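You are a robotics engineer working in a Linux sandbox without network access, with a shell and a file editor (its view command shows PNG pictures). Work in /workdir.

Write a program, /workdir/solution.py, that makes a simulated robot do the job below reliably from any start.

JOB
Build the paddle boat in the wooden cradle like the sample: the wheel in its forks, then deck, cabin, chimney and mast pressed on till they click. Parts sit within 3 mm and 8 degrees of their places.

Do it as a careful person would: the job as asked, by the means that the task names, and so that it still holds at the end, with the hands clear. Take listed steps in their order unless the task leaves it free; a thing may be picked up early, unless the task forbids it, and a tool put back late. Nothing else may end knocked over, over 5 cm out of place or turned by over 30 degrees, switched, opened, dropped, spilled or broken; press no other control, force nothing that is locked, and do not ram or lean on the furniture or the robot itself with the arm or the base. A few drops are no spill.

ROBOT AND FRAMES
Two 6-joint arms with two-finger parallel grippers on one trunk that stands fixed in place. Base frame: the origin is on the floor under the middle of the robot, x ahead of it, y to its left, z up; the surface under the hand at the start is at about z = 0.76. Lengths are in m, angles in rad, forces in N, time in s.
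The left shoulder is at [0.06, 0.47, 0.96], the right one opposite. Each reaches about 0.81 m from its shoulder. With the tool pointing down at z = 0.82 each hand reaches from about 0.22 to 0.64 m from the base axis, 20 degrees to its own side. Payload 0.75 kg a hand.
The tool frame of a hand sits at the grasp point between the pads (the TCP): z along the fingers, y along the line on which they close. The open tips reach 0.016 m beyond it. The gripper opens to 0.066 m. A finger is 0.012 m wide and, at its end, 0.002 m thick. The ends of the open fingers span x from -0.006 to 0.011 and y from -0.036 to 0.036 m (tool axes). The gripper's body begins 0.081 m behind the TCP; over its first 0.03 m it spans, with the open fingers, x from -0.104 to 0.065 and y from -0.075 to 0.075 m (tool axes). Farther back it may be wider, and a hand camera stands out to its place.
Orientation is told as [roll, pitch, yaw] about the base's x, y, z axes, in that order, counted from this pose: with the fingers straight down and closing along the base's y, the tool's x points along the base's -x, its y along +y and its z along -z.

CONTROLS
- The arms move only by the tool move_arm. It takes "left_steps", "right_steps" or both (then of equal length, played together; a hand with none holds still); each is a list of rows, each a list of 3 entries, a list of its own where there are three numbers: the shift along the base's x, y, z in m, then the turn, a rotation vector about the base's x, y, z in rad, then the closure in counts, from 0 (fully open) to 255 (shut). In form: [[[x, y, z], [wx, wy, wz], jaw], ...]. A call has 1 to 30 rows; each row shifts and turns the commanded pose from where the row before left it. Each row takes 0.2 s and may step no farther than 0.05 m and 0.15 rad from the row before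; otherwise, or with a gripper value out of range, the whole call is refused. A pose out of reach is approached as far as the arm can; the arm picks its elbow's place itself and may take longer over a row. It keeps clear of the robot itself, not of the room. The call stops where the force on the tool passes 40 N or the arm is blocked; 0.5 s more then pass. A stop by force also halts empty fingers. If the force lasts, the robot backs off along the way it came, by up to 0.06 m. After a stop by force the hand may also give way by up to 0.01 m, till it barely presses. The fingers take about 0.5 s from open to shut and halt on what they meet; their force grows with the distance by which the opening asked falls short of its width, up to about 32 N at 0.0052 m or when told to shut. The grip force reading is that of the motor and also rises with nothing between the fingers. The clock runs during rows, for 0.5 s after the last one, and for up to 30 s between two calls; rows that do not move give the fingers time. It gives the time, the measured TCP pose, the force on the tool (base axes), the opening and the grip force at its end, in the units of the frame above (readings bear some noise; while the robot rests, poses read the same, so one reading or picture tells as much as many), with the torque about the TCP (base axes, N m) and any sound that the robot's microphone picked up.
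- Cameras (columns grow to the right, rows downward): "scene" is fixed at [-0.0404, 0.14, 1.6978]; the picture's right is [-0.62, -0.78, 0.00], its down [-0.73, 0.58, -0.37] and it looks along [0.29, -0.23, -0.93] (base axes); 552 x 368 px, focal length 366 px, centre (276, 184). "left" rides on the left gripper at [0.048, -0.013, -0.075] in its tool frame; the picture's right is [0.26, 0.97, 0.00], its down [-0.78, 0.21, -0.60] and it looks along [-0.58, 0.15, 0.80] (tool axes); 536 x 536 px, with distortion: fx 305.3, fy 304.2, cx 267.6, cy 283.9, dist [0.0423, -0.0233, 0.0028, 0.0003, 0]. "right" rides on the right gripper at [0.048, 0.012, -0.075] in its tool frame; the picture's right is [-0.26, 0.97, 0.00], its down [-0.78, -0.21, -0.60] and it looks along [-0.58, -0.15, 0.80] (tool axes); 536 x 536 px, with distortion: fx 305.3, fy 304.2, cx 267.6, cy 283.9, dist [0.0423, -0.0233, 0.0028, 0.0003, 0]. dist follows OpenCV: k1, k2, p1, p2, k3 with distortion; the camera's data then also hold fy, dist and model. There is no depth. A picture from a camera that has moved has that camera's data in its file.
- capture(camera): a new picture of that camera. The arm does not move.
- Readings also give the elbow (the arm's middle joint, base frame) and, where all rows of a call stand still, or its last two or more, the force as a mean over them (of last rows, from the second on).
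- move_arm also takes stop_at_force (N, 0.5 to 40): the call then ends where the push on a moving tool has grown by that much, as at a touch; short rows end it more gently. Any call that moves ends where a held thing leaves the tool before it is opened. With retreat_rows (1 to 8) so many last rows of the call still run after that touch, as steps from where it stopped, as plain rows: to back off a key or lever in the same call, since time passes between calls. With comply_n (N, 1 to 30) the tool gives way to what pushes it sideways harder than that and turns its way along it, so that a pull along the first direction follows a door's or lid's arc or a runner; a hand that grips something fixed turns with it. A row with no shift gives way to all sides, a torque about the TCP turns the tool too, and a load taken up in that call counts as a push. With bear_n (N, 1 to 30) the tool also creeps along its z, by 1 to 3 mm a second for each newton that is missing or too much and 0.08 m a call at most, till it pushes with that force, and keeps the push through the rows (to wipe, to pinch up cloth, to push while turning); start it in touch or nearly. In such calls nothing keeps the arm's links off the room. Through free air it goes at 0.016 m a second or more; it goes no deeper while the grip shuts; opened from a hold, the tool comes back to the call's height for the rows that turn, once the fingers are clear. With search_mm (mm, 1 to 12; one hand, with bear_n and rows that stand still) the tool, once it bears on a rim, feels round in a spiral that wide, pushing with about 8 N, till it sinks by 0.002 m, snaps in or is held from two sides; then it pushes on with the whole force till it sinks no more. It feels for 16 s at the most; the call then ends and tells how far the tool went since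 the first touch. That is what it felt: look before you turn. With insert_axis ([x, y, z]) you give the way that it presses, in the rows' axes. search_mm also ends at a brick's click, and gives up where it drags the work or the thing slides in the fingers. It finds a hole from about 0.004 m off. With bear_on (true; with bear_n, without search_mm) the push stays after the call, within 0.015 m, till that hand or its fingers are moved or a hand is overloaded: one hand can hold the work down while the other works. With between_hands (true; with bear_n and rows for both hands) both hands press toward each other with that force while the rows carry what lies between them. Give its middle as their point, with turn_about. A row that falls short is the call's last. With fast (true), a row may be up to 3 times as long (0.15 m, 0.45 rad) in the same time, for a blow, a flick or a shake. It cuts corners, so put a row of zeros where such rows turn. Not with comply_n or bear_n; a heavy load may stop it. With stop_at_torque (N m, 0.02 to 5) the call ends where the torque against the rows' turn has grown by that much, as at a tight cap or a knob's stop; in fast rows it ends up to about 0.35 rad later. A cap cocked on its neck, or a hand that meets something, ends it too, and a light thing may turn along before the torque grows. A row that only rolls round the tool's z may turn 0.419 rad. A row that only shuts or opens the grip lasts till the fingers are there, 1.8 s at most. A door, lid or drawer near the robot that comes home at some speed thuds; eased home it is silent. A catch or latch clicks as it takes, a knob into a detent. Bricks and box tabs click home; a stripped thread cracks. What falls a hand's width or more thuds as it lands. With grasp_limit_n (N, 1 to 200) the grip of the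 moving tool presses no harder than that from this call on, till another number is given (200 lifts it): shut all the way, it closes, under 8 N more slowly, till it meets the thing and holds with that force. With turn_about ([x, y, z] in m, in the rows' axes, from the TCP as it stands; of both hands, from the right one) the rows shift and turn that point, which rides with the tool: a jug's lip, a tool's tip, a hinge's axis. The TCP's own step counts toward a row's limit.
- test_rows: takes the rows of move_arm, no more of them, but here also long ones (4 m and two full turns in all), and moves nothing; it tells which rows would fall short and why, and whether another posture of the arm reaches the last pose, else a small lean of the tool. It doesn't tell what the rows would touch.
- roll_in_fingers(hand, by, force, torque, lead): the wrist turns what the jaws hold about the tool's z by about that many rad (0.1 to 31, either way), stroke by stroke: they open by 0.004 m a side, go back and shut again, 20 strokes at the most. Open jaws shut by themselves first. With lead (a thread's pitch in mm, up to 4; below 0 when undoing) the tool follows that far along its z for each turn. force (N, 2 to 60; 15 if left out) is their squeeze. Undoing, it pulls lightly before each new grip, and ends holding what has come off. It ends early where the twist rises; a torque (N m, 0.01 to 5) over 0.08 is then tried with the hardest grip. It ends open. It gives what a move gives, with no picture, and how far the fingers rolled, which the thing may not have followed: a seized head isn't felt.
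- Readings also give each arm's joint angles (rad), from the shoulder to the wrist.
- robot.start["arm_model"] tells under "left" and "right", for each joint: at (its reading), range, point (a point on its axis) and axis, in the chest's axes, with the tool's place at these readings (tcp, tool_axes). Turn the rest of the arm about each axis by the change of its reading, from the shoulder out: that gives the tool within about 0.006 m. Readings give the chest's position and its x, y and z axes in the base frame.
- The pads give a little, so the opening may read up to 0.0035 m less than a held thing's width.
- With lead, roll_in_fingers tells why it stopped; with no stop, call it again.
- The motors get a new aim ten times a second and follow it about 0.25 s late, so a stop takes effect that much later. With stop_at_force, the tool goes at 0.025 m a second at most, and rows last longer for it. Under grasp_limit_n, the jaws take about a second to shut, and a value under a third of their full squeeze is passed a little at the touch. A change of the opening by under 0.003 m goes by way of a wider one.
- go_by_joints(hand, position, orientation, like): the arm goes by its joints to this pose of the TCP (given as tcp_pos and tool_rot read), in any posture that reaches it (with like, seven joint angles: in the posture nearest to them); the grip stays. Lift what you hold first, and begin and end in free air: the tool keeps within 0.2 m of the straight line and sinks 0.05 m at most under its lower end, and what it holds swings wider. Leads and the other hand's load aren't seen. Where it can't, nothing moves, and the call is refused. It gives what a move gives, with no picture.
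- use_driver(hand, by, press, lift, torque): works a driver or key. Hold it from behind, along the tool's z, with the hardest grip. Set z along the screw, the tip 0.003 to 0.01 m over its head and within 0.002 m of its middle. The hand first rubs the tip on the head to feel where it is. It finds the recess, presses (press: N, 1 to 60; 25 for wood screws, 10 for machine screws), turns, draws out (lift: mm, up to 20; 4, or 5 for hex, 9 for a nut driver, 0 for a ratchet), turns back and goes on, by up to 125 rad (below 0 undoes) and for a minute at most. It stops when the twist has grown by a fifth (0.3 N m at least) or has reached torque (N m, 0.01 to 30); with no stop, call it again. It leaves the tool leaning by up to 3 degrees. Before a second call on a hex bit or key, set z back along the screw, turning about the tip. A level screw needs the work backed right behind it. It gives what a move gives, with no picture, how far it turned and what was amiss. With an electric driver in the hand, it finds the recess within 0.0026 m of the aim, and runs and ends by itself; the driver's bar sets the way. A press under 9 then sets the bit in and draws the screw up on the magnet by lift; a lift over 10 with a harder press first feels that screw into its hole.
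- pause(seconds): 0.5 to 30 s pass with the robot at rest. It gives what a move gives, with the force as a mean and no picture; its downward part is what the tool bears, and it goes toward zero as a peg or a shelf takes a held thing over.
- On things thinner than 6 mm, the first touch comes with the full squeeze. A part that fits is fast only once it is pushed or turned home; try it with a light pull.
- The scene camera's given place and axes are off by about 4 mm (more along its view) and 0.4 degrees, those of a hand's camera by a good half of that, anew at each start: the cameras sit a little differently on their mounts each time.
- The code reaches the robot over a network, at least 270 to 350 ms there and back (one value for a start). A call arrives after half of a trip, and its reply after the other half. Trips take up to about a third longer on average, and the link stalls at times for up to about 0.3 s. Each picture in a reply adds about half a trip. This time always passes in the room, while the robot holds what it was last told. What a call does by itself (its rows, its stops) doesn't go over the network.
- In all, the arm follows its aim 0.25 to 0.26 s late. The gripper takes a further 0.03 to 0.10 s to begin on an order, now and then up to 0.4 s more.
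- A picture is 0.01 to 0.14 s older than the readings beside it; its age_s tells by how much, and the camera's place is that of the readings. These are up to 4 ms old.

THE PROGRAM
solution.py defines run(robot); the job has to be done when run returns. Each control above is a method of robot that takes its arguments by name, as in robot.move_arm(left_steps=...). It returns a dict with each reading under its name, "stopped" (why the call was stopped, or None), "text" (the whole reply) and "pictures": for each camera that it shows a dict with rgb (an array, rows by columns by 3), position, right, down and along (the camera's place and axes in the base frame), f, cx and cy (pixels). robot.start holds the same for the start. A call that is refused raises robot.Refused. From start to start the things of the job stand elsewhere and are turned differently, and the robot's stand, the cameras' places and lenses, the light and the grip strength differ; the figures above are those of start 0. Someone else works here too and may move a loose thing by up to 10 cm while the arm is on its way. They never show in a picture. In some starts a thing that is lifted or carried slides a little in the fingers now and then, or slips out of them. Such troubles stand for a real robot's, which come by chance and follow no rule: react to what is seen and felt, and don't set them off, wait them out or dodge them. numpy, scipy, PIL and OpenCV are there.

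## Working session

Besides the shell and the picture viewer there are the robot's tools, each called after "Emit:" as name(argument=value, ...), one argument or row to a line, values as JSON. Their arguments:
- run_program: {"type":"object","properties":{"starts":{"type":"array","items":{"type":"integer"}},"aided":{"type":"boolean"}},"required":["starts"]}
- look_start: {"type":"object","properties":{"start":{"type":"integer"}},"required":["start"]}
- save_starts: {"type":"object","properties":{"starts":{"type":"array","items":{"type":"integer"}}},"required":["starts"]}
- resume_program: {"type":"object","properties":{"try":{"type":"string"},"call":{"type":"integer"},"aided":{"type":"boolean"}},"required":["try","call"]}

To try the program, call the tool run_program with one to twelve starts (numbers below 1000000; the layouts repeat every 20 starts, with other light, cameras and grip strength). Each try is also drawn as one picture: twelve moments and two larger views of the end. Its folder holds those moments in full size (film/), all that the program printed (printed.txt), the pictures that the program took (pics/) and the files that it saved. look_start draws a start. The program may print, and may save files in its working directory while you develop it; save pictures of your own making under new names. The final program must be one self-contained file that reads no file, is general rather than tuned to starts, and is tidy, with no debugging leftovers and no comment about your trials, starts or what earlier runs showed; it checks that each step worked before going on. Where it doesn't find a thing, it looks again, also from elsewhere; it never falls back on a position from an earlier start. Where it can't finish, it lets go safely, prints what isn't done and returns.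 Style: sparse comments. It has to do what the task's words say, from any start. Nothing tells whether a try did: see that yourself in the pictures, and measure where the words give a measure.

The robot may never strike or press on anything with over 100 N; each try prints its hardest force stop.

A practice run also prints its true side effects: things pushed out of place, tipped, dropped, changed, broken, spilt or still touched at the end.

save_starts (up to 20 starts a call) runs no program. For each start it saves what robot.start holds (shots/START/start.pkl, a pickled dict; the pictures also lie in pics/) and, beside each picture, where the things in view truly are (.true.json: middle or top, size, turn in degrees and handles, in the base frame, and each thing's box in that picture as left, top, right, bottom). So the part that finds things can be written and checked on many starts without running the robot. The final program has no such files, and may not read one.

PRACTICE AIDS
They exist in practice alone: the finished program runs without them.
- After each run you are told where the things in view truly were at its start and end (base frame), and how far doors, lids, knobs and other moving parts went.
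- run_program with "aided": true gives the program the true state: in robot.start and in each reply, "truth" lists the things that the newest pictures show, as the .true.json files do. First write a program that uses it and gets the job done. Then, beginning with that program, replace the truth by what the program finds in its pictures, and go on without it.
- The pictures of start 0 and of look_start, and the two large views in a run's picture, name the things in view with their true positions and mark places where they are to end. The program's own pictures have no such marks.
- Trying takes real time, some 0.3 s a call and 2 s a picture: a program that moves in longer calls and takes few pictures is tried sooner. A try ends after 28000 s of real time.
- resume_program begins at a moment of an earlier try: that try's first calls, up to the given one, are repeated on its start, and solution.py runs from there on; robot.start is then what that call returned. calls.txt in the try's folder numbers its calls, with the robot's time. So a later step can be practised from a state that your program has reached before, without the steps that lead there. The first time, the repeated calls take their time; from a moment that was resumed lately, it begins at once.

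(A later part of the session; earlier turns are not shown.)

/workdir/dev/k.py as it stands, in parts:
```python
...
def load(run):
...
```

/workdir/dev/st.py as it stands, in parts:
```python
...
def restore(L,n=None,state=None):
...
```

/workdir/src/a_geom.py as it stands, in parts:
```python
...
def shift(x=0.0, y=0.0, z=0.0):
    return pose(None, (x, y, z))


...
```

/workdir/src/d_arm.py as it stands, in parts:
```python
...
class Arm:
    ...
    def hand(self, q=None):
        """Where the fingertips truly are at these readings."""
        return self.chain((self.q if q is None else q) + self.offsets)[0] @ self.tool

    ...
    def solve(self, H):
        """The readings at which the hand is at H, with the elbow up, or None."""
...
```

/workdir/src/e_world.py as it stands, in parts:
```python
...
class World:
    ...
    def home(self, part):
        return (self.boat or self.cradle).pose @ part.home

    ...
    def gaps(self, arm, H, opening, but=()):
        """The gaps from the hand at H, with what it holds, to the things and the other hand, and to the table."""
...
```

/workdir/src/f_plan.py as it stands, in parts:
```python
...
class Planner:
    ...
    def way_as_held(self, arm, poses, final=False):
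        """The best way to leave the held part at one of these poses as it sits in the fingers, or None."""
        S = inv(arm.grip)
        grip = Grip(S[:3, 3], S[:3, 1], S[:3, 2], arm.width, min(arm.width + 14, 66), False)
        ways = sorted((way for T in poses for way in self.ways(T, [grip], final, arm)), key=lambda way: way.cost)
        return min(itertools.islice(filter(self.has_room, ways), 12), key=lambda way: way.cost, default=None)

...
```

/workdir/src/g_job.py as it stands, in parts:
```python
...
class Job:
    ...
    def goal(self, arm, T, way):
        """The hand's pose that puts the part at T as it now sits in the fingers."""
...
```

```bash
cd /workdir; cat src/g_job.py; cat dev/log.py dev/st.py dev/mk.sh dev/ed.py dev/resume.py
```

```text
# ---------------------------------------------------------------- the job

# How far above its place a part begins to go in, and how finely it is aimed (mm, tilt and turn in degrees).
ENTRY = {"hull": 8.0, "wheel": 10.0, "deck": 6.0, "cabin": 4.6, "chimney": 5.5, "mast": 5.5}
FINENESS = {"hull": (1.0, 1.5, 0.8), "wheel": (0.6, 2.0, 1.5), "deck": (0.6, 1.2, 0.6), "cabin": (0.5, 1.8, 1.5),
            "chimney": (0.4, 2.0, 6.0), "mast": (0.35, 1.8, 2.5)}
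# Where shut fingertips press a part home, in its own frame.
TOPS = {"deck": (-8, 0, 0), "cabin": (0, 0, 29.5), "chimney": (0, 0, 38.3), "mast": (0, 0, 60.4)}
FORCES = (4, 8, 12, 17, 23, 30)
ORIGIN = np.zeros(3)
MOST_TROUBLES = 2


def fineness(mm, tilt, turn):
    return firmness((mm, mm, 0.1), (tilt, tilt, turn))


class Job:
    def __init__(self, robot):
        self.link = Link(robot)
        self.arms = [Arm(self.link, side) for side in ("left", "right")]
        self.world = World(self.link, self.arms)
        self.surveyed = False

    # -------- finding things

    def sweep(self, points):
        """Pictures from above these points of the table."""
        world, views = self.world, []
        for arm in self.arms:
            for point in points:
                if world.nearest_arm(np.r_[point, TABLE]) is arm:
                    views += world.views_of(arm, np.r_[point, TABLE], 310, 1)
        return views

    def survey(self):
        world, pictures = self.world, self.link.robot.start["pictures"]
        first = [arm.view(pictures[arm.side]) for arm in self.arms]
        for arm, view in zip(self.arms, first):
            arm.fit_mount([view])
        scene = world.scene()
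        for thing in world.things[:3]:
            world.locate_roughly(thing, [scene])
        views = self.sweep([(350, 300), (350, 80), (350, -280), (350, -80)])
        for arm, view in zip(self.arms, first):
            arm.fit_mount([view] + [v for v in views if v.arm is arm])
        for thing in world.things[:3]:
            if thing.pose is None:
                world.locate_roughly(thing, [v.arm.place_view(v) for v in views])
        if world.cradle.pose is None:
            raise Trouble("the cradle is nowhere to be seen")
        for arm in self.arms[::-1]:
            close = world.views_of(arm, world.cradle.middle(), 200, 5, spread=True)
            if not world.calibrate(arm, close):
                raise Trouble("the cradle cannot be measured")
            views += close[:2]
        views = [world.place_scene(scene)] + [v.arm.place_view(v) for v in views]
        for thing in (world.sample, world.rack):
            world.locate_roughly(thing, views[:1])
        for thing in world.parts:
            world.locate_roughly(thing, views)
        world.note_table(views[:5])
        self.surveyed = True

    def inspect(self, part):
        """Looks closely at where the part is thought to be. Tells whether it is there."""
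        world, middle = self.world, part.middle()
        views = world.views_of(world.nearest_arm(middle), middle, 135 + 0.8 * part.shape.radius, 2, [part])
        if not views or not world.identify(part, views):
            return False
        for other in world.placed([part]):
            if other.stay is None and not other.in_place and other is not world.sample:
                if distance(other.shape, other.pose, part.shape, part.pose) < 30:
                    world.identify(other, [v.arm.place_view(v) for v in views], 30)
        return True

    def find(self, part):
        world = self.world
        if part.pose is not None and self.inspect(part):
            return
        grid = list(itertools.product((280, 480), range(-330, 450, 150)))
        for look in (lambda: [world.scene()], lambda: self.sweep(grid)):
            dbg("  seeking", part.name)
            part.pose, part.stay = None, None
            for T in world.likely_poses(part, look())[:3]:
                part.pose = T
                if self.inspect(part):
                    return
        part.pose = None
        raise Trouble(f"the {part.name} is nowhere to be seen")

    def confirm(self, arm, part):
        """The pose of a part that the hand is coming to."""
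        before = part.pose
        T = self.world.refit(part, arm.view())
        if T is None or not self.world.alike(part, T, before, 5, 10):
            part.stay = None
            raise Trouble(f"the {part.name} is not where it was")
        return T

    def check_grip(self, arm):
        view, before = arm.view(), arm.grip
        if not self.world.measure_grip(arm, view):
            raise Trouble(f"the {arm.held.name} is not in the fingers as it was")
        dbg(*(("  grip changed", mmdeg(gap(arm.grip, before))) if not self.world.alike(arm.held, arm.grip, before, 1, 2) else ()))
        return view

    def base(self, view):
        """The pose of the boat, or of the empty cradle, as the view shows it; None if too little of it is seen."""
        world = self.world
        T = world.refit(world.cradle, view)
        return world.refit(world.boat, view) if world.boat else T

    # -------- taking and leaving

    def close_on(self, arm, part, T, grip):
        arm.set_jaw(0)
        if abs(arm.width - grip.width) > 3.5 + 0.05 * grip.width:
            raise Trouble(f"the fingers missed the {part.name}")
        arm.held, arm.grip = part, inv(arm.hand()) @ T

    def pick(self, part, way):
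        world, arm, firm = self.world, way.arm, fineness(0.9, 2.0, 2.0)
        world.park(world.other(arm))
        world.travel(arm, way.hand @ shift(z=-BACK), way.opening)
        held = inv(part.pose) @ way.hand
        H = self.confirm(arm, part) @ held
        arm.line(H @ shift(z=-28))
        T = self.confirm(arm, part)
        H = T @ held
        arm.line(shift(z=9) @ H)
        arm.poise(H, ORIGIN, firm, 9)
        for attempt in range(4):
            arm.creep(arm.trim(H, ORIGIN, firm, [1])[0], [1])
            if abs(gap(arm.hand(), H)[2]) < 0.9 + 0.2 * attempt:
                break
        dbg("  at grip", attempt, mmdeg(gap(arm.hand(), H)))
        self.close_on(arm, part, T, way.grip)
        part.pose, part.stay = None, None
        arm.line(shift(z=35) @ arm.hand())
        self.check_grip(arm)

    def let_go(self, arm, opening):
        part, T = arm.held, arm.hand() @ arm.grip
        part.pose, arm.held = T, None
        arm.set_jaw(opening, relax=True)
        arm.back_off(BACK)

    def goal(self, arm, T, way):
        """The hand's pose that puts the part at T as it now sits in the fingers."""
        H = T @ way.twin @ inv(arm.grip)
        if arm.held.round:
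            axis = T[:3, 2]
            spin = rot(axis * (rotvec(way.hand[:3, :3] @ H[:3, :3].T) @ axis))
            H = pose(spin, T[:3, 3] - spin @ T[:3, 3]) @ H
        return H

    def lay_down(self, arm, way, measure=True):
        firm = fineness(3, 1.0, 4)
        self.world.travel(arm, shift(z=25) @ self.goal(arm, way.pose, way))
        if measure:
            self.check_grip(arm)
        H = self.goal(arm, way.pose, way)
        arm.line(shift(z=9) @ H)
        arm.poise(H, ORIGIN, firm, 9)
        arm.follow([arm.trim(shift(z=z) @ H, ORIGIN, firm, [1])[0] for z in (5, 2, 0, -1.5)], 0)
        self.let_go(arm, way.opening)

    def hand_over(self, giver, way, T, twin):
        world, part, taker = self.world, giver.held, way.arm
        held = twin @ way.grip.pose
        world.travel(giver, T @ inv(giver.grip))
        self.check_grip(giver)
        T = giver.hand() @ giver.grip
        world.travel(taker, T @ held @ shift(z=-BACK), way.grip.opening)
        for back in (24, 0):
            others = [(hand_shape(round(giver.width)), giver.hand())]
            fit = Fit([taker.view()], part.shape, T, firmness(2.5, 0.7), (16, 11, 7, 5, 3, 2), others)
            dbg("  other hand sees", mmdeg(gap(fit.pose, T)), fit.share, fit.count)
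            if fit.share < 0.5 or fit.count < 14:
                raise Trouble(f"the {part.name} is not seen in the other hand")
            T = fit.pose
            taker.line(T @ held @ shift(z=-back), 8)
        dbg("  taker at", mmdeg(gap(taker.hand(), T @ held)))
        self.close_on(taker, part, T, way.grip)
        giver.held = None
        giver.set_jaw(giver.width + 14)
        giver.back_off(BACK)
        world.park(giver)
        self.check_grip(taker)

    # -------- fitting

    def look_past(self, arm, H):
        """Measures the boat from beside the place, where a long part in the hand does not hide it."""
        world = self.world
        across = world.cradle.pose[:3, 1]
        beside = [shift(*(40 * UP + side * 62 * across)) @ H for side in (1, -1)]
        beside = [B for B in beside if arm.solve(B) is not None and world.gaps(arm, B, arm.width)[0] > 12]
        for B in sorted(beside, key=lambda B: arm.strain(arm.solve(B)) - world.gaps(arm, B, arm.width)[0] / 30):
            world.travel(arm, B)
            if self.base(self.check_grip(arm)) is not None:
                return
        raise Trouble("the place for the part is not as it was")

    def line_up(self, arm, way):
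        """Brings the held part to rest over its place. Gives the hand's pose at home and the point that goes in."""
        world, part = self.world, arm.held
        entry, firm = ENTRY[part.name], fineness(*FINENESS[part.name])
        long = part in (world.hull, world.deck)
        if long:
            self.look_past(arm, self.goal(arm, world.home(part), way))
        world.travel(arm, shift(z=entry + 16) @ self.goal(arm, world.home(part), way))
        for look in range(5):
            base = self.base(self.check_grip(arm))
            if base is None and not long:
                raise Trouble("the boat is not where it was")
            H = self.goal(arm, world.home(part) if base is None else base @ part.home, way)
            point = apply(arm.grip, (0, 0, -entry * (part in (world.chimney, world.mast))))
            miss = arm.trim(shift(z=entry) @ H, point, firm, [1])[1]
            dbg("  look", miss)
            if look and miss < 1.3 + 0.1 * look:
                break
            arm.poise(shift(z=entry) @ H, point, firm, 8)
        return H, point

    def insert(self, arm, H, point):
        """Lowers the held part into its place and presses it till it clicks. Tells whether it went in."""
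        world, part, latched = self.world, arm.held, self.link.latched
        entry, firm = ENTRY[part.name], fineness(*FINENESS[part.name])
        path = [arm.trim(shift(z=entry + z) @ H, point, firm, [1])[0] for z in (4, 1, -1.5)]
        path += [arm.trim(shift(z=z) @ H, point, firm, [1, 3, 4, 5])[0] for z in np.linspace(entry - 3, -1, 3)]
        arm.follow(path, 0)
        for force in FORCES:
            high = (apply(arm.hand(), point) - apply(H, point))[2]
            dbg("  down", np.round(apply(arm.hand(), point) - apply(H, point), 1), self.link.reading[arm.side + "_force"], force)
            if self.link.latched > latched or (part.name not in TOPS and high < 2):
                return True
            if force > 17 or (force > 8 and (high > entry - 1.5 or part in (world.hull, world.wheel, world.deck))):
                break
            arm.send([arm.push(point, force)] * 3)
        if self.link.latched > latched:
            return True
        if world.boat:
            world.grow_boat(world.boat.pose)
        base = self.base(self.check_grip(arm))
        home = world.home(part) if base is None else base @ part.home
        dbg("  seen", mmdeg(gap(arm.hand() @ arm.grip, home)))
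        return (part.middle(arm.hand() @ arm.grip) - part.middle(home))[2] < entry - 1.7

    def fit_on(self, arm):
        world, part = self.world, arm.held
        for _ in range(5):
            way = Planner(world, part).way_as_held(arm, [world.home(part)], True)
            if way is None:
                raise Trouble(f"the {part.name} cannot be fitted as it sits in the fingers")
            if self.insert(arm, *self.line_up(arm, way)):
                self.let_go(arm, way.opening)
                return self.check_fit(arm, part)
            arm.line(shift(z=20) @ arm.hand(), 6)
        raise Trouble(f"the {part.name} does not go in")

    def check_fit(self, arm, part):
        """Looks whether the part that was just let go sits in its place."""
        world, start = self.world, part.pose
        if world.boat:
            world.grow_boat(world.boat.pose)
        views = [arm.view()] + world.views_of(arm, part.middle(), 150 + part.shape.radius / 2, 1, world.parts,
                                              before=[arm.hand()])
        fit = Fit(views, part.shape, start, firmness(2, 3), (8, 5, 3, 2), world.in_front(part))
        part.pose = fit.pose
        world.begin_stay(part, fit.pose) if fit.share > 0.55 else None
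        for view in views:
            self.base(arm.place_view(view))
        fit = Fit([arm.place_view(v) for v in views], part.shape, fit.pose, firmness(2, 3), (4, 3, 2), world.in_front(part))
        dbg(" ", part.name, "sits", mmdeg(gap(inv(world.home(part)) @ fit.pose, np.eye(4))), fit.share, "latched", self.link.latched)
        lowered = shift(z=-np.clip((fit.pose - world.home(part))[2, 3], 0, 2.5 * (part.name in TOPS))) @ fit.pose
        if fit.share < 0.55 or not world.alike(part, lowered, world.home(part), 2.8, 7):
            part.stay = None
            raise Trouble(f"the {part.name} does not sit in its place")
        part.in_place = True
        world.grow_boat(fit.pose if part is world.hull else world.boat.pose)

    def thumb(self, part):
        """Presses on a part that is in its place with shut fingertips, till it clicks."""
        world, firm = self.world, fineness(0.6 if part is world.mast else 1.2, 2.5, 5)
        top, ways = shift(*TOPS[part.name]), []
        for arm, turn, lean in itertools.product(self.arms, range(0, 360, 15), (0, 10, -10, 20, -20)):
            S = top @ pose(attitude(turn * DEG, lean * DEG))
            effort = Planner.effort(arm, part.pose @ S)
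            if effort is not None:
                room = min(world.room(hand_shape(0), shift(z=z) @ part.pose @ S, [part]) for z in (0, 20))
                ways.append((effort + (lean / 15) ** 2 + 9 * max(0, 1 - room / 6), arm, S))
        if not ways:
            raise Trouble(f"neither hand can press on the {part.name}")
        _, arm, S = min(ways, key=lambda way: way[0])
        world.park(world.other(arm))
        world.travel(arm, shift(z=30) @ part.pose @ S, 0)
        self.base(arm.view())
        H, latched = part.pose @ S, self.link.latched
        arm.poise(H, ORIGIN, firm, 10)
        arm.follow([arm.trim(shift(z=z) @ H, ORIGIN, firm, [1])[0] for z in (6, 3, 1, -1)], 0)
        for force in FORCES:
            dbg("  thumb", part.name, np.round(gap(arm.hand(), H)[:3], 1), self.link.reading[arm.side + "_force"], force)
            if self.link.latched == latched:
                arm.send([arm.push(ORIGIN, force)] * 3)
        arm.line(shift(z=35) @ arm.hand(), 8)
        world.grow_boat(world.boat.pose)

    def latch(self):
        """Presses the fitted parts, the latest first, till as many clicks hold as there are parts that click."""
        parts = [p for p in self.world.parts[::-1] if p.in_place and p.name in TOPS]
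        for part in parts[:1] + parts:
            if self.link.latched < len(parts):
                self.thumb(part)
        self.link.latched = len(parts)

    # -------- the whole

    def carry_out(self, part, plan):
        dbg(part.name, plan.pick.arm.side, plan.end.arm.side, plan.end.final, round(plan.cost, 1))
        self.pick(part, plan.pick)
        if plan.meeting:
            self.hand_over(plan.pick.arm, plan.end, *plan.meeting)
        if plan.end.final:
            self.fit_on(plan.end.arm)
        else:
            self.lay_down(plan.end.arm, plan.end)

    def step(self):
        """Does the next thing that is to be done. Tells whether there was one."""
        world = self.world
        if not self.surveyed:
            self.survey()
        self.latch()
        loose = [part for part in world.parts if not part.in_place]
        for part in loose[1:]:
            if part.pose is not None and distance(part.shape, part.pose, BERTH, world.cradle.pose) < 15:
                if part.stay is None:
                    self.find(part)
                if world.on_cradle(part):
                    self.carry_out(part, Planner(world, part).plan(aside=True))
                    return True
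        for part in loose[:1]:
            self.find(part)
            self.carry_out(part, Planner(world, part).plan())
        return bool(loose)

    def free_hands(self):
        """After a trouble: puts down what is still held, and lifts the hands clear."""
        world = self.world
        for arm in self.arms:
            part = arm.held
            if part and arm.width < 2:
                part.pose, arm.held = shift(z=TABLE + 15 - part.middle(arm.hand() @ arm.grip)[2]) @ arm.hand() @ arm.grip, None
            if not arm.held and arm.jaw == 255:
                arm.set_jaw(arm.width + 14)
            if min(world.gaps(arm, arm.hand(), arm.width)) < 25:
                arm.back_off(40)
        for arm in self.arms:
            if arm.held:
                world.park(world.other(arm))
                self.lay_down(arm, Planner(world, arm.held).way_down(arm), measure=False)

    def build(self):
        troubles, tidy = 0, True
        for _ in range(80):
            try:
                if not tidy:
                    self.free_hands()
                tidy = True
                if troubles > MOST_TROUBLES or not self.step():
                    for arm in self.arms:
                        self.world.park(arm)
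                    break
            except Trouble as why:
                dbg("TROUBLE")
                print(why)
                troubles, tidy = troubles + 1, False
        missing = [part.name for part in self.world.parts if not part.in_place]
        print("Not fitted: " + ", ".join(missing) if missing else "The boat is built.")


def run(robot):
    Job(robot).build()


# ---- dev logging
import pickle as _pickle, time as _time, traceback as _tb
np.set_printoptions(precision=2, suppress=True, linewidth=200)
LOG = []
NOTES = []
def note(kind, **k):
    NOTES.append(dict(kind=kind, at=len(LOG), **k))
def dbg(*a):
    a = [x for x in a if x is not None]
    if a: print(f'[{len(LOG)}/{sum(l[0] == "capture" for l in LOG)}]', *[round(float(x), 2) if isinstance(x, (float, np.floating)) else x for x in a])
def mmdeg(g): return np.round(g / [1, 1, 1, DEG, DEG, DEG], 1)
def dbg2(*a): pass
class Recorder:
    def __init__(self, robot):
        self._r, self.start, self.Refused = robot, robot.start, robot.Refused
    def __getattr__(self, name):
        def f(**k):
            try:
                r = getattr(self._r, name)(**k)
            except self.Refused as e:
                LOG.append((name, k, str(e))); raise
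            LOG.append((name, k, {**r, 'pictures': {c: {a: b for a, b in p.items() if a != 'rgb'} for c, p in (r.get('pictures') or {}).items()}}))
            return r
        return f
_send = Arm.send
def _logged_send(self, aims, **o):
    q0, a0 = self.q, self.aim
    out = _send(self, aims, **o)
    note('send', side=self.side, q0=q0, aim0=a0, aims=aims, q=self.q, held=self.held and self.held.name, options=o)
    return out
Arm.send = _logged_send
_run = run
def run(robot):
    t = _time.time()
    try:
        _run(Recorder(robot))
    except BaseException:
        _tb.print_exc(file=__import__('sys').stdout)
    finally:
        if type(robot).__name__ != 'Replay':
            _pickle.dump(dict(start=robot.start, log=LOG, notes=NOTES), open('log.pkl', 'wb'))
        print('calls', len(LOG), 'pictures', sum(l[0] == 'capture' for l in LOG), 'real', round(_time.time() - t), 'cpu', round(_time.process_time()))
_JOB = []
_ji = Job.__init__
def _job_init(self, robot):
    _ji(self, robot); _JOB.append(self)
Job.__init__ = _job_init
def _npic(): return sum(l[0] == 'capture' for l in LOG)
def _snapshot():
    W = _JOB[-1].world
    return dict(things={t.name: (t.pose, t.stay is not None, t.in_place) for t in W.things}, boat=W.boat and W.boat.pose,
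                boat_parts=W.boat and W.boat.colours, table=W.table,
                arms={a.side: dict(offsets=a.offsets, tool=a.tool, mount=a.mount, grip=a.grip, held=a.held and a.held.name, aim=a.aim, jaw=a.jaw) for a in W.arms})
_pic = Link.picture
def _logged_picture(self, camera):
    note('state', n=_npic(), **_snapshot())
    p = _pic(self, camera); p['n'] = _npic() - 1
    return p
Link.picture = _logged_picture
_vi = View.__init__
def _view_init(self, p):
    _vi(self, p); self.n = p.get('n', -1)
View.__init__ = _view_init
_fi = Fit.__init__
def _name(shape):
    W = _JOB[-1].world
    return next((t.name for t in W.things + [W.boat] if t and t.shape is shape), None)
def _fit_init(self, views, shape, T, firm, reaches=(8, 5, 3, 2), others=()):
    _fi(self, views, shape, T, firm, reaches, others)
    note('fit', caller=__import__('sys')._getframe(1).f_code.co_name, name=_name(shape), views=[(v.n, v.pose) for v in views], start=T, firm=firm,
         reaches=reaches, others=[(_name(s), S) for s, S in others], pose=self.pose, share=self.share, count=self.count, inner=self.inner,
         boat_parts=_JOB[-1].world.boat and _JOB[-1].world.boat.colours)
Fit.__init__ = _fit_init
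_tr = Trouble.__init__
def _trouble_init(self, *a):
    _tr(self, *a)
    if _JOB: note('trouble', why=a, n=_npic(), stack=_tb.format_stack(limit=6), **_snapshot())
Trouble.__init__ = _trouble_init
"""python st.py RUN "range(a,b)" size cols [full]: draws the fits that the run itself made"""
from k import *
def restore(L,n=None,state=None):
    s=state or next(x for x in L['notes'] if x['kind']=='state' and x['n']==n)
    job=Job(Still(L)); W=job.world; W.table=s['table']
    job.link.reading=next((r for name,_,r in L['log'][:s['at']][::-1] if name!='capture' and not isinstance(r,str)),L['start'])
    for t in W.things:
        t.pose,stay,t.in_place=s['things'][t.name]
        if stay: t.stay=Stay(t.pose,firmness(.5,.3)); W.stays.append(t.stay)
    if s['boat'] is not None: W.grow_boat(s['boat'])
    for a in W.arms:
        for k_,v in s['arms'][a.side].items(): setattr(a,k_,v)
        a.held=next((p for p in W.parts if p.name==a.held),None)
    return job
def view_of(L,n,job=None):
    job=job or restore(L,n); i,c,p,r=shots(L)[n]
    if c=='scene': v=View(p)
    else:
        old=job.link.reading; job.link.reading=r; v=job.arms[c=='right'].view(p); job.link.reading=old
    v.n=n; return v
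PARTS=make_parts(); _B={}
SH={p.name:p.shape for p in PARTS}; SH.update(cradle=cradle_shape(),rack=rack_shape(),sample=sample_shape(PARTS))
def shape_of(name,f):
    if name!='boat': return SH.get(name)
    key=tuple(f['boat_parts'])
    if key not in _B: _B[key]=joined([(p.shape,p.home) for p in PARTS if p.colours[0] in key])
    return _B[key]
def others_of(f): return [(shape_of(n,f),S) for n,S in f['others'] if n]
def fits(L,**k): return [f for f in L['notes'] if f['kind']=='fit' and f['name'] and all(f[a]==b for a,b in k.items())]
def show(L,pics,size=300,cols=5,full=False,only=None):
    ims=[]
    for n in pics:
        if n>=len(shots(L)): break
        last={}; v=view_of(L,n)
        for f in fits(L):
            for m,P in f['views']:
                if m==n and (only is None or f['name'] in only):
                    o=last.get(f['name'])
                    if not o or f['caller']!=o[0]['caller'] or f['share']>=o[0]['share']: last[f['name']]=(f,P)
        lines=[]
        for f,P in last.values():
            v.pose=P; lines.append(Fit.outline(v,shape_of(f['name'],f),f['pose'],others_of(f)).match(2.5))
        ims.append(draw_lines(v,lines,size,text=f'{n} '+' '.join(f"{k_[:3]} {f['share']:.2f}/{f['count']}" for k_,(f,_) in last.items()),box=(0,0,v.width,v.height) if full or not last else None))
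    save(ims,cols)
if __name__=='__main__':
    a=sys.argv; show(load(a[1]),eval('list('+a[2]+')'),int(a[3]),int(a[4]),'full' in a,[x for x in a[5:] if x!='full'] or None)
cd /workdir; cat src/*.py dev/log.py > solution.py; python -c "import solution"
def edit(path,*pairs):
    path='/workdir/src/'+path; s=open(path).read()
    for a,b in pairs:
        assert s.count(a)==1,(path,a,s.count(a))
        s=s.replace(a,b)
    open(path,'w').write(s)
def between(path,a,b,new):
    path='/workdir/src/'+path; s=open(path).read(); i=s.index(a); j=s.index(b,i) if b else len(s)
    open(path,'w').write(s[:i]+new+s[j:])


# ---- dev: resume with state
import glob as _glob, os as _os, pickle as _pk
class Handoff(BaseException): pass
class Hybrid:
    def __init__(self, robot, run, n, stop):
        d = '/workdir/runs/' + run; L = _pk.load(open(d + '/log.pkl', 'rb'))
        self._files = [f for f in sorted(_glob.glob(d + '/pics/*.png'), key=lambda f: int(_os.path.basename(f).split('_')[0])) if not _os.path.basename(f).startswith('000')]
        self._r, self.start, self.Refused, self._log, self._i, self._stop = robot, L['start'], robot.Refused, L['log'][:n], 0, stop
    def __getattr__(self, name):
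        def f(**k):
            if self._i >= len(self._log):
                if self._stop:
                    self._stop = False; raise Handoff()
                return getattr(self._r, name)(**k)
            n, kk, r = self._log[self._i]; self._i += 1
            assert n == name, (self._i, n, name)
            if isinstance(r, str): raise self.Refused(r)
            if name == 'capture': r['pictures'][k['camera']]['rgb'] = np.ascontiguousarray(cv2.imread(self._files.pop(0))[..., ::-1])
            return r
        return f
def resumed(robot, run, n, stop=True):
    import io, contextlib
    job = Job(Recorder(Hybrid(robot, run, n, stop)))
    try:
        with contextlib.redirect_stdout(io.StringIO()) if stop else contextlib.nullcontext():
            job.work() if hasattr(job, 'work') else job.build()
    except Handoff:
        pass
    return job
def heard(r): return [l for l in r['text'].split('\n') if not l.startswith(('left', 'right', 'chest', 't:', 'stop', 'truth'))]
```

```bash
cd /workdir; ls runs | tail -30; cat runs/016_start12/printed.txt | cut -c1-200; cat dev/k.py; cat dev/x3.py
```

```text
002_start1
003_start0
004_start2
005_start2
006_start2
008_start0
008_start3
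008_start9
009_start8
010_start8
011_start8
012_start8
013_start8
014_start8
015_start2
015_start8
016_start12
016_start7
017_start12
018_start12
019_start12
[39/17] hull left left True 0.1
[47/19]   at grip 0 [ 1.1  0.1 -0.1  0.4  0.2  0.4]
[54/22]   look 5.12
[56/23]   look 0.9
[57/23]   down [-0.2  1.2  0.1] [-9.1, 13.9, 4.2] 4
[62/25]   hull sits [-1.1 -0.6 -0.6 -0.7  0.1  0.1] 0.94 latched 0
[66/27] wheel left left True 0.0
[77/29]   at grip 2 [ 1.2 -0.7 -0.4  0.4 -0.5 -0.3]
[80/30]   grip changed [ 0.5  1.5 -0.5 -0.8  0.6 -0.2]
[82/31]   look 8.06
[86/32]   look 1.95
[96/33]   look 1.41
[97/33]   down [ 0.2 -0.6 -2.6] [-11.1, 14.5, 4.5] 4
[102/35]   wheel sits [  0.6  -1.2  -0.2   1.1   0.3 -92.9] 0.79 latched 0
[107/37] deck right right True 0.6
[116/39]   at grip 1 [-1.5 -0.9  0.6 -0.3  0.3  0.3]
[119/40]   grip changed [ 0.4  0.9 -0.3 -0.9 -0.  -0.4]
[123/42]   look 9.51
[128/43]   look 1.11
[129/43]   down [0.3 2.4 2.6] [0.3, 1.1, 5.1] 4
[130/43]   heard snap
[130/43]   down [-0.4  2.8  2.6] [-0.1, 0.8, 1.0] 8
[135/45]   deck sits [-0.4 -1.   0.3  0.2  2.1  1.1] 0.94 latched 1
[139/47] cabin right right True 0.3
[148/49]   at grip 2 [ 3.   1.  -0.1  0.5 -0.1 -0.7]
[151/50]   grip changed [-0.5  1.3  0.1  0.2 -0.2  0.9]
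[153/51]   look 11.07
[156/52]   look 2.13
[166/53]   look 3.79
[176/54]   look 3.0
[183/55]   look 1.81
[186/55]   down [1.8 2.8 4.5] [-10.3, -18.5, 2.6] 4
[187/55]   down [1.8 4.5 4.8] [2.3, 4.5, 1.2] 8
[188/55]   down [2.1 5.  4.5] [-4.4, -9.7, 1.6] 12
[189/56]   seen [0.6 5.3 5.2 1.6 0.8 0.1]
[192/57]   look 10.36
[200/58]   look 2.17
[207/59]   look 2.41
[214/60]   look 0.93
[215/60]   down [ 0.3 -0.2  4. ] [-7.2, -10.9, 1.8] 4
[216/60]   down [ 0.5 -0.7  4.6] [3.7, 4.5, -0.8] 8
[217/60]   down [-1.7 -0.5  1.9] [4.7, 9.8, 0.9] 12
[218/60]   heard snap
[218/60]   down [-2.7  0.2  1. ] [-2.3, -5.7, 0.4] 17
[223/62]   cabin sits [-0.9  0.8  0.3  2.8  2.2 -0.2] 0.88 latched 2
[227/64] chimney right right True 0.3
[237/66]   at grip 3 [-1.1 -1.5 -1.6 -0.5  0.7  0.6]
[240/67]   grip changed [-0.9 -0.8 -0.2 -0.1  0.5  0.2]
[240/67] TROUBLE
there is no free way for the hand
[250/69] chimney right right True 0.3
[259/71]   at grip 0 [ 1.2  1.8 -0.9  0.1  0.2  0.1]
[262/72] TROUBLE
there is no free way for the hand
[273/74] chimney left left True 0.0
[282/76]   at grip 1 [ 2.3 -1.2 -0.  -0.4 -0.5  0. ]
[285/77]   grip changed [-0.8  0.7  0.5  2.1 -0.1  0.4]
[287/78]   look 14.59
[295/79]   grip changed [ 0.5 -0.4 -1.5  0.3 -0.9 -0.3]
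[295/79]   look 3.16
[298/80]   look 1.67
[300/81]   look 1.22
[301/81]   heard snap
[301/81]   down [-0.4  0.3  0.9] [-3.2, 4.4, 7.4] 4
[306/83]   chimney sits [ 0.1  0.2 -0.3 -0.1  0.2 61.1] 0.88 latched 3
[311/85] mast left right True 6.5
[319/87]   at grip 1 [ 2.1 -2.6  1.  -0.3 -0.1  0.5]
[320/87] TROUBLE
the fingers missed the mast
Not fitted: mast
calls 323 pictures 87 real 479 cpu 64
import glob,os,pickle,json,sys,time
for _f in sorted(glob.glob('/workdir/src/*.py')):
    exec(compile(open(_f).read(),_f,'exec'))
sys.path.insert(0,'/workdir/dev')
from zoom import tile
np.set_printoptions(precision=1,suppress=True,linewidth=200)
def draw(view,items,size=None,s=3,pad=15,box=None,others=(),text=None):
    lines=[Fit.outline(view,shape,T,list(others)+[o for o in items if o[0] is not shape]).match(2.5) for shape,T in items]
    return draw_lines(view,lines,size,s,pad,box,text)
def draw_lines(view,lines,size=None,s=3,pad=15,box=None,text=None):
    uv=np.concatenate([l.uv for l in lines]+[np.zeros((0,2))])
    if not len(uv): uv=np.array([[100.,100],[400,300]])
    lo=np.maximum(uv.min(0)-pad,0).astype(int); hi=np.minimum(uv.max(0)+pad,[view.width,view.height]).astype(int)
    if box is not None: lo,hi=np.array(box[:2]),np.array(box[2:])
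    if size: s=size/max(hi-lo)
    im=cv2.resize(np.ascontiguousarray(view.raw[lo[1]:hi[1],lo[0]:hi[0]]),None,fx=s,fy=s,interpolation=cv2.INTER_CUBIC)
    for line in lines:
      for u,r,w,o in zip(line.uv,line.rim,line.weight,line.offset):
        q=(u-lo+.5)*s-.5; good=w>0.1 and abs(o)<1.2
        col=((0,255,255) if r else (255,255,255)) if good else ((255,0,255) if r else (0,0,0))
        cv2.circle(im,(int(q[0]*4),int(q[1]*4)),4 if s>1.5 else 2,col,-1,cv2.LINE_AA,2)
    if text: cv2.putText(im,text,(3,12),0,0.42,(0,0,0),3); cv2.putText(im,text,(3,12),0,0.42,(255,255,0),1)
    return im
def save(ims,cols,name='/workdir/pics/z.png'): cv2.imwrite(name,tile(ims,cols)[...,::-1])
def start(n): return pickle.load(open(f'/workdir/shots/{n}/start.pkl','rb'))
def truth(n):
    T={}
    for c in('scene','left','right'):
        for t in json.load(open(f'/workdir/shots/{n}/pics/000_{c}.true.json'))['things']: T[t['name'].split()[-1]]=t
    return T
def load(run):
    d=(glob.glob(f'/workdir/runs/{run}')+glob.glob(f'/workdir/runs/{run}*'))[0]; L=pickle.load(open(d+'/log.pkl','rb')); L['dir']=d
    files=[f for f in sorted(glob.glob(d+'/pics/*.png'),key=lambda f:int(os.path.basename(f).split('_')[0])) if not os.path.basename(f).startswith('000')]
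    caps=[(k['camera'],r) for n,k,r in L['log'] if n=='capture']
    assert len(files)==len(caps),(len(files),len(caps))
    for f,(c,r) in zip(files,caps):
        assert c in f
        r['pictures'][c]['rgb']=np.ascontiguousarray(cv2.imread(f)[...,::-1])
    return L
def shots(L):
    """(index, camera, picture, reading) of each capture"""
    out=[]; r=L['start']
    for i,(n,k,rep) in enumerate(L['log']):
        if n=='capture': out.append((i,k['camera'],rep['pictures'][k['camera']],r))
        elif not isinstance(rep,str): r=rep
    return out
class Still:
    def __init__(s,L): s.start=L['start']
def residuals(W,thing=None):
    for st in W.stays:
        if thing is not None and st is not thing.stay: continue
        for arm,q,seen,w in st.sights:
            C=arm.hand(q)@arm.mount; r=gap(C@seen,st.pose); A=both_ways(C)
            print('  ',arm.side[0],np.round(r[:3],2),np.round(r[3:]/DEG,2),'chi2 %.1f'%(r@A@w@A.T@r))
np.set_printoptions(precision=2)
LOG=[]
def dbg(*a):
    a=[x for x in a if x is not None]
    if a and os.environ.get('DBG'): print(*[round(float(x),2) if isinstance(x,(float,np.floating)) else x for x in a])
def mmdeg(g): return np.round(g/[1,1,1,DEG,DEG,DEG],1)
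if os.path.exists('/workdir/pics/z.png'): os.remove('/workdir/pics/z.png')

def dbg2(*a):
    if os.environ.get('DBG')=='2': dbg(*a)
def run(robot):
  np.set_printoptions(precision=1,suppress=True,linewidth=200)
  try:
    L=XArm(robot,'left',[1.44,.42,-.42,-3.47,-.87,-2.64]); R=XArm(robot,'right',[.77,-.19,.05,-1.88,-.96,-1.22])
    R.go(pose(att(0),[300,-330,1030]))
    rng=np.random.default_rng(0)
    def seq(A,qs,tag):
        A.qa=np.array(qs[-1]); A.send([A.fk(q) for q in qs]); MOVES[-1]['tag']=tag
    for P in([428,62,850],[340,150,850]):
      L.go(pose(att(-90),np.array(P)+[0,0,60])); L.go(pose(att(-90),P),jaw=255); q0=L.qa.copy()
      for name,path in dict(
        back=lambda q,D:[q-D,q-D,q-D*.5,q,q],
        slowback=lambda q,D:[q-D,q-D,q-D*.8,q-D*.6,q-D*.4,q-D*.2,q,q],
        dither=lambda q,D:[q+D*k*(-1)**i*.7 for i,k in enumerate([1,1,.85,.7,.6,.5,.4,.3,.2,.1,0,0])]).items():
        D=np.array([.025,.065,-.04,.03,.04,.03]); E=[]
        for k in range(10):
            q=q0+rng.normal(0,.005,6); seq(L,path(q,D),name); E.append(q-L.q())
        E=np.array(E)*1000; print(P,name,'mean',E.mean(0),'sd',E.std(0))
        E=[]
        for k in range(4):
            seq(L,path(q0,D),name); E.append(q0-L.q())
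        print('   same target',(np.array(E)*1000).std(0))
    L.go(pose(att(-90),[428,62,850])); L.go(pose(att(-90),[428,62,795]),fix=1); q=L.qa.copy(); aim=L.aim
    def say(tag): print(tag,L.true()[:3,3],'lead',(L.qa-L.q())*1000,'F',L.r['left_force'],L.r.get('left_mean force'),L.r['left_ft_torque'],L.r['stopped'])
    say('hover')
    for dz in(10,20,30,45,60,80,100,0):
        T=nudged(aim,np.r_[0,0,-dz,0,0,0]); L.goq(L.ik(T,L.qa),v=8); MOVES[-1]['tag']='press'; say(dz)
    L.go(pose(att(-90),[428,62,830])); L.go(pose(att(-90),[428,62,795]),fix=1); say('hover')
    L.send([L.aim]*10,bear_n=15); say('bear'); print(L.r['text'])
    L.send([L.aim]*2); say('after')
    L.go(pose(att(-90),[428,62,830])); say('up'); L.go(pose(att(-90),[428,62,795]),fix=1); say('hover')
    L.go(pose(att(-90),[428,62,740]),v=5,stop_at_force=8); say('touch'); print(L.r['text'])
    L.send([L.aim]*2); say('after')
    L.send([nudged(L.aim,np.r_[0,0,k*20,0,0,0]) for k in(1,2,3,4,4)]); say('up 80')
  finally: dump()
```

```bash
cd /workdir/dev; cat > a_.py <<'E'
from st import *
L=load('016_start12')
for t in [x for x in L['notes'] if x['kind']=='trouble']:
    print(t['why'],t['at'],t['n']); print(''.join(t['stack'][-4:-1]))
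t=[x for x in L['notes'] if x['kind']=='trouble'][0]
job=restore(L,state=t); W=job.world; arm=job.arms[1]; part=arm.held
way=Planner(W,part).way_as_held(arm,[W.home(part)],True)
H=shift(z=21.5)@job.goal(arm,W.home(part),way)
print(way.cost,way.hand,H,arm.solve(way.hand),arm.solve(H),arm.q)
print(W.gaps(arm,H,arm.width),W.gaps(arm,arm.hand(),arm.width))
for i in range(316,323):
    n,k,r=L['log'][i]; print(i,n,r['left_gripper_width'],r['left_gripper_force'],r['stopped'])
E
python a_.py; python st.py 016_start12 "range(83,87)" 420 4
```

```text
('there is no free way for the hand',) 240 67
  File "solution.py", line 2002, in fit_on
    if self.insert(arm, *self.line_up(arm, way)):
  File "solution.py", line 1958, in line_up
    world.travel(arm, shift(z=entry + 16) @ self.goal(arm, world.home(part), way))
  File "solution.py", line 1503, in travel
    raise Trouble("there is no free way for the hand")

('there is no free way for the hand',) 262 72
  File "solution.py", line 2002, in fit_on
    if self.insert(arm, *self.line_up(arm, way)):
  File "solution.py", line 1958, in line_up
    world.travel(arm, shift(z=entry + 16) @ self.goal(arm, world.home(part), way))
  File "solution.py", line 1503, in travel
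    raise Trouble("there is no free way for the hand")

('the fingers missed the mast',) 320 87
  File "solution.py", line 2067, in carry_out
    self.pick(part, plan.pick)
  File "solution.py", line 1883, in pick
    self.close_on(arm, part, T, way.grip)
  File "solution.py", line 1864, in close_on
    raise Trouble(f"the fingers missed the {part.name}")

0.6161371359854136 [[  0.02  -1.    -0.01 366.36]
 [ -0.99  -0.02   0.16  39.33]
 [ -0.16   0.01  -0.99 822.13]
 [  0.     0.     0.     1.  ]] [[  0.02  -1.    -0.01 366.36]
 [ -0.99  -0.02   0.16  39.33]
 [ -0.16   0.01  -0.99 843.63]
 [  0.     0.     0.     1.  ]] [ 1.    0.92  0.85  0.08  1.21 -0.61] [ 1.    0.9   0.82  0.08  1.26 -0.61] [ 0.8   0.53  1.6   0.01  0.84 -0.17]
(7.369593620300293, np.float64(59.11115256956725)) (29.108131408691406, np.float64(34.01955847493582))
316 move_arm 0.017 0.0 None
317 move_arm 0.017 0.1 None
318 move_arm 0.017 0.0 None
319 move_arm 0.0103 21.3 None
320 move_arm 0.0245 0.0 None
321 move_arm 0.0245 0.0 None
322 move_arm 0.066 0.1 None
```

View /workdir/pics/z.png

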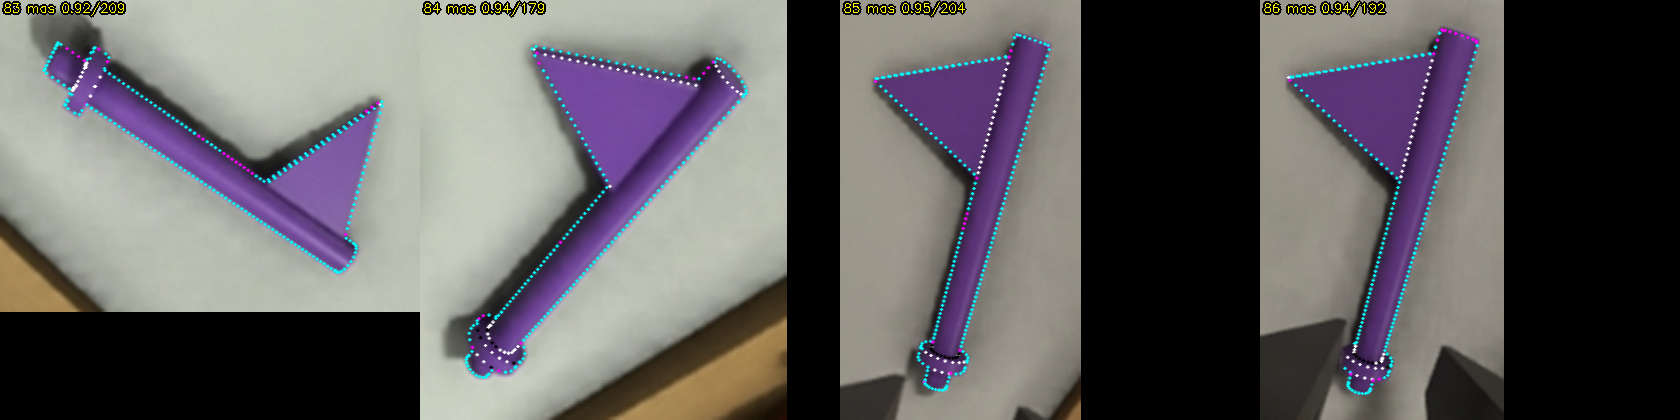

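```bash
cd /workdir; ls runs/019_start12 runs/019_start12/pics | head -20; head -3 runs/019_start12/calls.txt | cut -c1-150; tail -2 runs/019_start12/calls.txt | cut -c1-150; head -c 1500 solution.py | head -5; tail -45 solution.py; cat runs/019_start12/printed.txt | tail -30 | cut -c1-180; cat dev/t6.py
```

```text
runs/019_start12:
calls.txt
film
film.png
pics
printed.txt
solution.py
x8.pkl

runs/019_start12/pics:
000_left.json
000_left.png
000_right.json
000_right.png
000_scene.json
000_scene.png
1 1.3 s move_arm
2 4.8 s move_arm
3 6.0 s move_arm
207 249.0 s go_by_joints
208 250.0 s go_by_joints
"""Builds the paddle boat in its cradle. Lengths are in mm, poses are 4 x 4 matrices."""
import copy
import functools
import itertools


    def build(self):
        troubles, tidy = 0, True
        for _ in range(80):
            try:
                if not tidy:
                    self.free_hands()
                tidy = True
                if troubles > MOST_TROUBLES or not self.step():
                    for arm in self.arms:
                        self.world.park(arm)
                    break
            except Trouble as why:
                dbg("TROUBLE")
                print(why)
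                troubles, tidy = troubles + 1, False
        missing = [part.name for part in self.world.parts if not part.in_place]
        print("Not fitted: " + ", ".join(missing) if missing else "The boat is built.")


def run(robot):
    Job(robot).build()
def dbg(*a): pass
def run(robot):
    import pickle
    link = Link(robot); arm = Arm(link, 'right'); out = []
    arm.follow([arm.q + 0.03 * LIFT, arm.q + 0.06 * LIFT + [0.05, 0, -0.05, 0.05, 0, 0.05]])
    q0 = np.array([0.5, 0.3, 1.3, 0.0, 1.45, -0.7])
    arm.follow(arm.eased(arm.q, q0, 30)); arm.send([q0 + arm.sag(q0)] * 2); link.call('pause', seconds=15)
    def rec(tag): out.append((tag, arm.q - q0, link.reading['right_force'], link.reading['right_ft_torque'], link.reading['t'], link.reading['right_joint angles']))
    def go(tag, rows, **o):
        link.call('move_arm', right_steps=[[[1e-3 * x for x in r], [0, 0, 0], 0] for r in rows], **o); rec(tag)
    for k in range(24): go('alt', [(0.3 * (-1) ** k, 0, 0)])
    for k in range(24): go('1e-4', [(1e-4 * (-1) ** k, 0, 0)])
    for k in range(24): go('zero', [(0, 0, 0)])
    for k in range(24): go('pair', [(0.3, 0, 0), (-0.3, 0, 0)])
    for k in range(24): go('pair0', [(0.3, 0, 0), (-0.3, 0, 0), (0, 0, 0), (0, 0, 0)])
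    for k in range(24): go('rampx', [(0.15, 0, 0)])
    for k in range(24): go('backx', [(-0.15, 0, 0)])
    for k in range(24): go('saf', [(0.3 * (-1) ** k, 0, 0)], stop_at_force=35)
    p, o = link.reading['right_tcp_pos'], link.reading['right_tool_rot']
    for k in range(12):
        link.call('go_by_joints', hand='right', position=[p[0] + 0.0003 * (k % 2), p[1], p[2] + 0.007], orientation=o); rec('gbj')
    print(link.reading['text'][:300], link.reading['stopped'])
    pickle.dump(out, open('x8.pkl', 'wb'))
t: 250.0
left_tcp_pos: [0.3197, 0.1518, 1.0204]
left_tool_rot: [0.01, 0.007, -0.002]
left_force: [-0.6, 0.1, -0.4]
left_ft_torque: [0.03, -0.01, -0.02]
left_gripper_width: 0.0661
left_gripper_force: 0.0
left_joint angles: [0.887, 0.187, 0.0, 1.463, 0.0, 1.504, 0.885]
left_elbow: [0.1307, 0.3828, 1.2 None
from k import *
class R:
    def __init__(s,n): s.start=start(n)
def true_world(n):
    r=R(n); link=Link(r); arms=[Arm(link,s) for s in('left','right')]; W=World(link,arms); T=truth(n); v=View(r.start['pictures']['scene'])
    b=np.array(T['boat']['centre'])*1000; Rz=rot_z(-np.pi/2)
    W.sample.pose=W.sample.resting(Rz,b[0],b[1],TABLE); W.cradle.pose=pose(Rz,(b[0]-130,b[1]-63.5,770)); W.rack.pose=pose(Rz,(b[0]-80,b[1]-302,773.6))
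    W.locate_roughly(W.rack,[v]) or setattr(W.rack,'pose',pose(Rz,(b[0]-80,b[1]-302,773.6)))
    for p in W.parts:
        if p.name not in T: W.locate_roughly(p,[v]); continue
        t=T[p.name]; c=np.array(t['centre'])*1000
        R0=p.rests[1 if p is W.chimney and t['tilt']>45 else 0]
        if p in(W.mast,W.wheel):
            cs=W.candidates(v,p,c,50)
            Rr=cs[0][1][:3,:3] if cs and p is W.wheel else rot_z(heading(cs[0][1]@inv(pose(R0))) if cs else 0)@R0
        else: Rr=rot_z(t['yaw']*DEG)@R0
        p.pose=p.resting(Rr,c[0],c[1],t['foot_top_z'][0]*1000 if p is not W.mast else (770 if c[2]>771 else 760))
    W.note_table([v]); W.table[:]=np.maximum(W.table,0)
    return W
def say(w): return f"{w.arm.side[0]}{np.degrees(np.arccos(-w.hand[2,2])):.0f}"
if __name__=='__main__':
  for n in eval(sys.argv[1]):
    W=true_world(n); out=[]; t0=time.time()
    def do(p,aside=False):
        for k in range(3):
            try: pl=Planner(W,p).plan(aside)
            except Trouble as e: out.append(p.name[:2]+' FAIL'); break
            out.append(f"{p.name[:2]} {say(pl.pick)}{'~' if pl.meeting else '>'}{say(pl.end)}{'' if pl.end.final else '_'}({pl.cost:.1f})")
            p.pose=pl.end.pose
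            if aside: return
            if pl.end.final: break
        p.pose=W.home(p); p.in_place=True
    for p in W.parts[1:]:
        if p.pose is not None and W.on_cradle(p): do(p,True)
    for p in W.parts:
        if p.pose is not None: do(p)
    print(n,np.round(W.cradle.pose[:2,3]),' '.join(out),f'{time.time()-t0:.0f}s',flush=True)
```

```bash
cd /workdir/dev; cat > a_.py <<'E'
import pickle,numpy as np
np.set_printoptions(precision=1,suppress=True,linewidth=200)
o=pickle.load(open('/workdir/runs/019_start12/x8.pkl','rb'))
for i,(tag,dq,F,T,t,j) in enumerate(o):
    if tag in('gbj',) or (tag=='saf' and i>185) or (tag=='pair0' and i%24<12) or (tag=='alt' and i<12): print(tag,dq*1000,np.array(F),np.array(T)*100,round(t,1))
E
python a_.py; ls /workdir/runs/018_start12; sed -n 1,40p /workdir/runs/018_start12/printed.txt | cut -c1-200
```

```text
alt [ 4.2  0.6 -3.5 -1.8  5.9  7.2] [ 0.4  0.9 -1.8] [  8. -16.  -1.] 22.8
alt [ 4.   0.4 -3.5 -1.7  6.1  7. ] [7.4 5.2 3.1] [-17.  12.  -3.] 23.9
alt [ 3.4  1.2 -5.  -1.7  6.8  6.5] [2.7 2.6 1.7] [-9.  3. -5.] 24.9
alt [ 3.2  1.  -5.1 -1.7  7.1  6.3] [2.7 1.9 0. ] [-10.   3.   1.] 25.9
alt [ 2.9  1.2 -5.3 -1.6  7.2  6. ] [2.9 2.9 1. ] [-6.  4. -4.] 26.9
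alt [ 2.7  1.  -5.4 -1.6  7.4  5.8] [3.  1.9 0.5] [-6.  6. -2.] 27.9
alt [ 2.5  0.8 -5.1 -1.6  7.3  5.6] [-4.2 -0.8 -3.9] [ 13. -30.  -4.] 28.9
alt [ 1.7  0.1 -5.   0.4  7.   5.6] [-0.9  0.2 -2.6] [  8. -25.  -1.] 30.0
alt [ 2.2  0.3 -5.3 -1.2  5.8  6.4] [-0.5 -0.4 -2.5] [  6. -20.  -6.] 31.0
alt [ 2.2  0.3 -5.6 -1.2  6.1  6.4] [ 0.7  0.6 -0.2] [-1. -4.  0.] 32.0
alt [ 1.9  0.3 -5.9 -0.5  6.4 -1. ] [3.7 2.5 1.4] [-16.  13.  -2.] 33.0
alt [ 1.9  0.3 -5.9 -0.5  6.4 -1. ] [4.  2.5 1.5] [-14.  11.   1.] 34.1
pair0 [ 1.2 -8.9 -2.5 -0.1  5.9 -3.5] [ 0.3 -0.6 -0.6] [ 2. -6. -1.] 126.5
pair0 [  0.6 -10.   -1.4   1.3   4.4  -4.1] [-4.3 -2.6 -2.8] [ 10. -21.   2.] 128.1
pair0 [ 0.7 -9.5 -2.5  1.3  5.  -4. ] [2.2 1.2 1.6] [-6.  6.  2.] 129.7
pair0 [  0.6 -10.   -1.8   1.3   4.7  -4.1] [1.4 2.4 1.4] [-4.  6. -5.] 131.4
pair0 [ 1.3 -9.2 -2.4 -0.1  6.1 -3.4] [5.8 2.2 3.2] [-8. 14.  1.] 133.0
pair0 [ 1.4 -9.5 -1.3 -0.1  5.2 -3.2] [6.9 3.5 3.7] [-10.  21.   4.] 134.6
pair0 [ 1.5 -9.8 -0.8 -0.1  5.1 -3.1] [-3.5 -1.1 -2.2] [ 10. -13.   0.] 136.2
pair0 [ 1.6 -9.4 -2.2 -0.1  6.  -3. ] [-3.  -2.4 -2. ] [ 10. -10.   2.] 137.9
pair0 [  0.9 -10.1  -1.2   1.3   4.3  -3.8] [-0.9  0.2 -0.1] [-2.  9.  0.] 139.5
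pair0 [  0.9 -10.1  -1.2   1.3   4.3  -3.8] [3.2 1.9 2.1] [ 2. 11.  2.] 141.1
pair0 [  0.7 -10.3  -0.7   1.3   3.9  -4. ] [2.7 0.6 1.4] [-2.  6. -3.] 142.7
pair0 [ 1.4 -9.5 -1.9 -0.1  5.9 -3.2] [2.1 0.9 1. ] [-8.  7.  0.] 144.3
saf [-0.8 -8.8 -3.9  1.4  5.6 -5.5] [-0.5 -0.6 -1.1] [  7. -12.   0.] 232.7
saf [-0.8 -8.8 -3.9  1.4  5.6 -5.5] [-0.4  0.4 -1.1] [  5. -13.   3.] 233.7
saf [-0.8 -8.8 -3.9  1.4  5.6 -5.5] [1.6 0.2 1.8] [-2.  3.  0.] 234.7
saf [-0.7 -9.1 -3.4  1.4  5.5 -5.4] [5.7 2.9 3.3] [-7. 17.  2.] 235.7
saf [-0.7 -9.1 -3.1  1.4  5.2 -5.4] [3.1 1.5 1. ] [-10.  10.  -2.] 236.7
saf [-0.6 -9.4 -2.3  1.4  4.7 -5.3] [ 0.1  0.5 -0.9] [10. -6.  2.] 237.8
gbj [ -1.1  -4.5 -10.6   1.9  24.3  -4.5] [-13.4  -7.4  -6.4] [ 18. -18.   0.] 238.8
gbj [ -1.   -4.  -12.    1.9  25.2  -4.4] [-12.3  -7.4  -5.8] [ 16. -19.   2.] 239.8
gbj [ -1.3  -3.3 -13.3   2.1  25.8  -6.7] [-11.9  -5.9  -5.2] [ 16. -20.  -1.] 240.8
gbj [ -1.2  -2.9 -14.7   2.1  26.7  -6.6] [-10.3  -6.   -4.5] [ 13. -19.  -4.] 241.8
gbj [ -1.   -2.7 -15.9   2.1  27.8  -6.4] [-9.3 -6.5 -4.9] [ 15. -18.  -2.] 242.8
gbj [ -1.1  -2.4 -16.7   2.1  28.3  -6.5] [-9.4 -4.9 -3. ] [ 12. -15.  -2.] 243.9
gbj [ -1.   -1.9 -17.8   2.1  28.9  -6.4] [-7.4 -5.4 -3. ] [ 10. -15.   1.] 244.9
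gbj [ -1.1  -1.6 -18.3   2.1  29.   -6.5] [-7.9 -4.7 -3. ] [  8. -15.   1.] 245.9
gbj [ -1.   -1.1 -19.    2.1  29.3  -6.5] [-6.4 -4.2 -2.9] [ 13. -13.  -1.] 247.0
gbj [ -1.   -1.1 -19.3   2.1  29.6  -6.5] [-6.5 -3.1 -1.5] [  8. -13.   2.] 248.0
gbj [ -1.1  -0.7 -19.8   2.1  29.7  -6.6] [-6.7 -2.6 -1.5] [ 11. -12.   1.] 249.0
gbj [ -1.1  -0.7 -19.8   2.1  29.7  -6.6] [-6.  -2.3 -1.3] [  6. -11.  -1.] 250.0
calls.txt
film
film.png
pics
printed.txt
solution.py
x8.pkl
```

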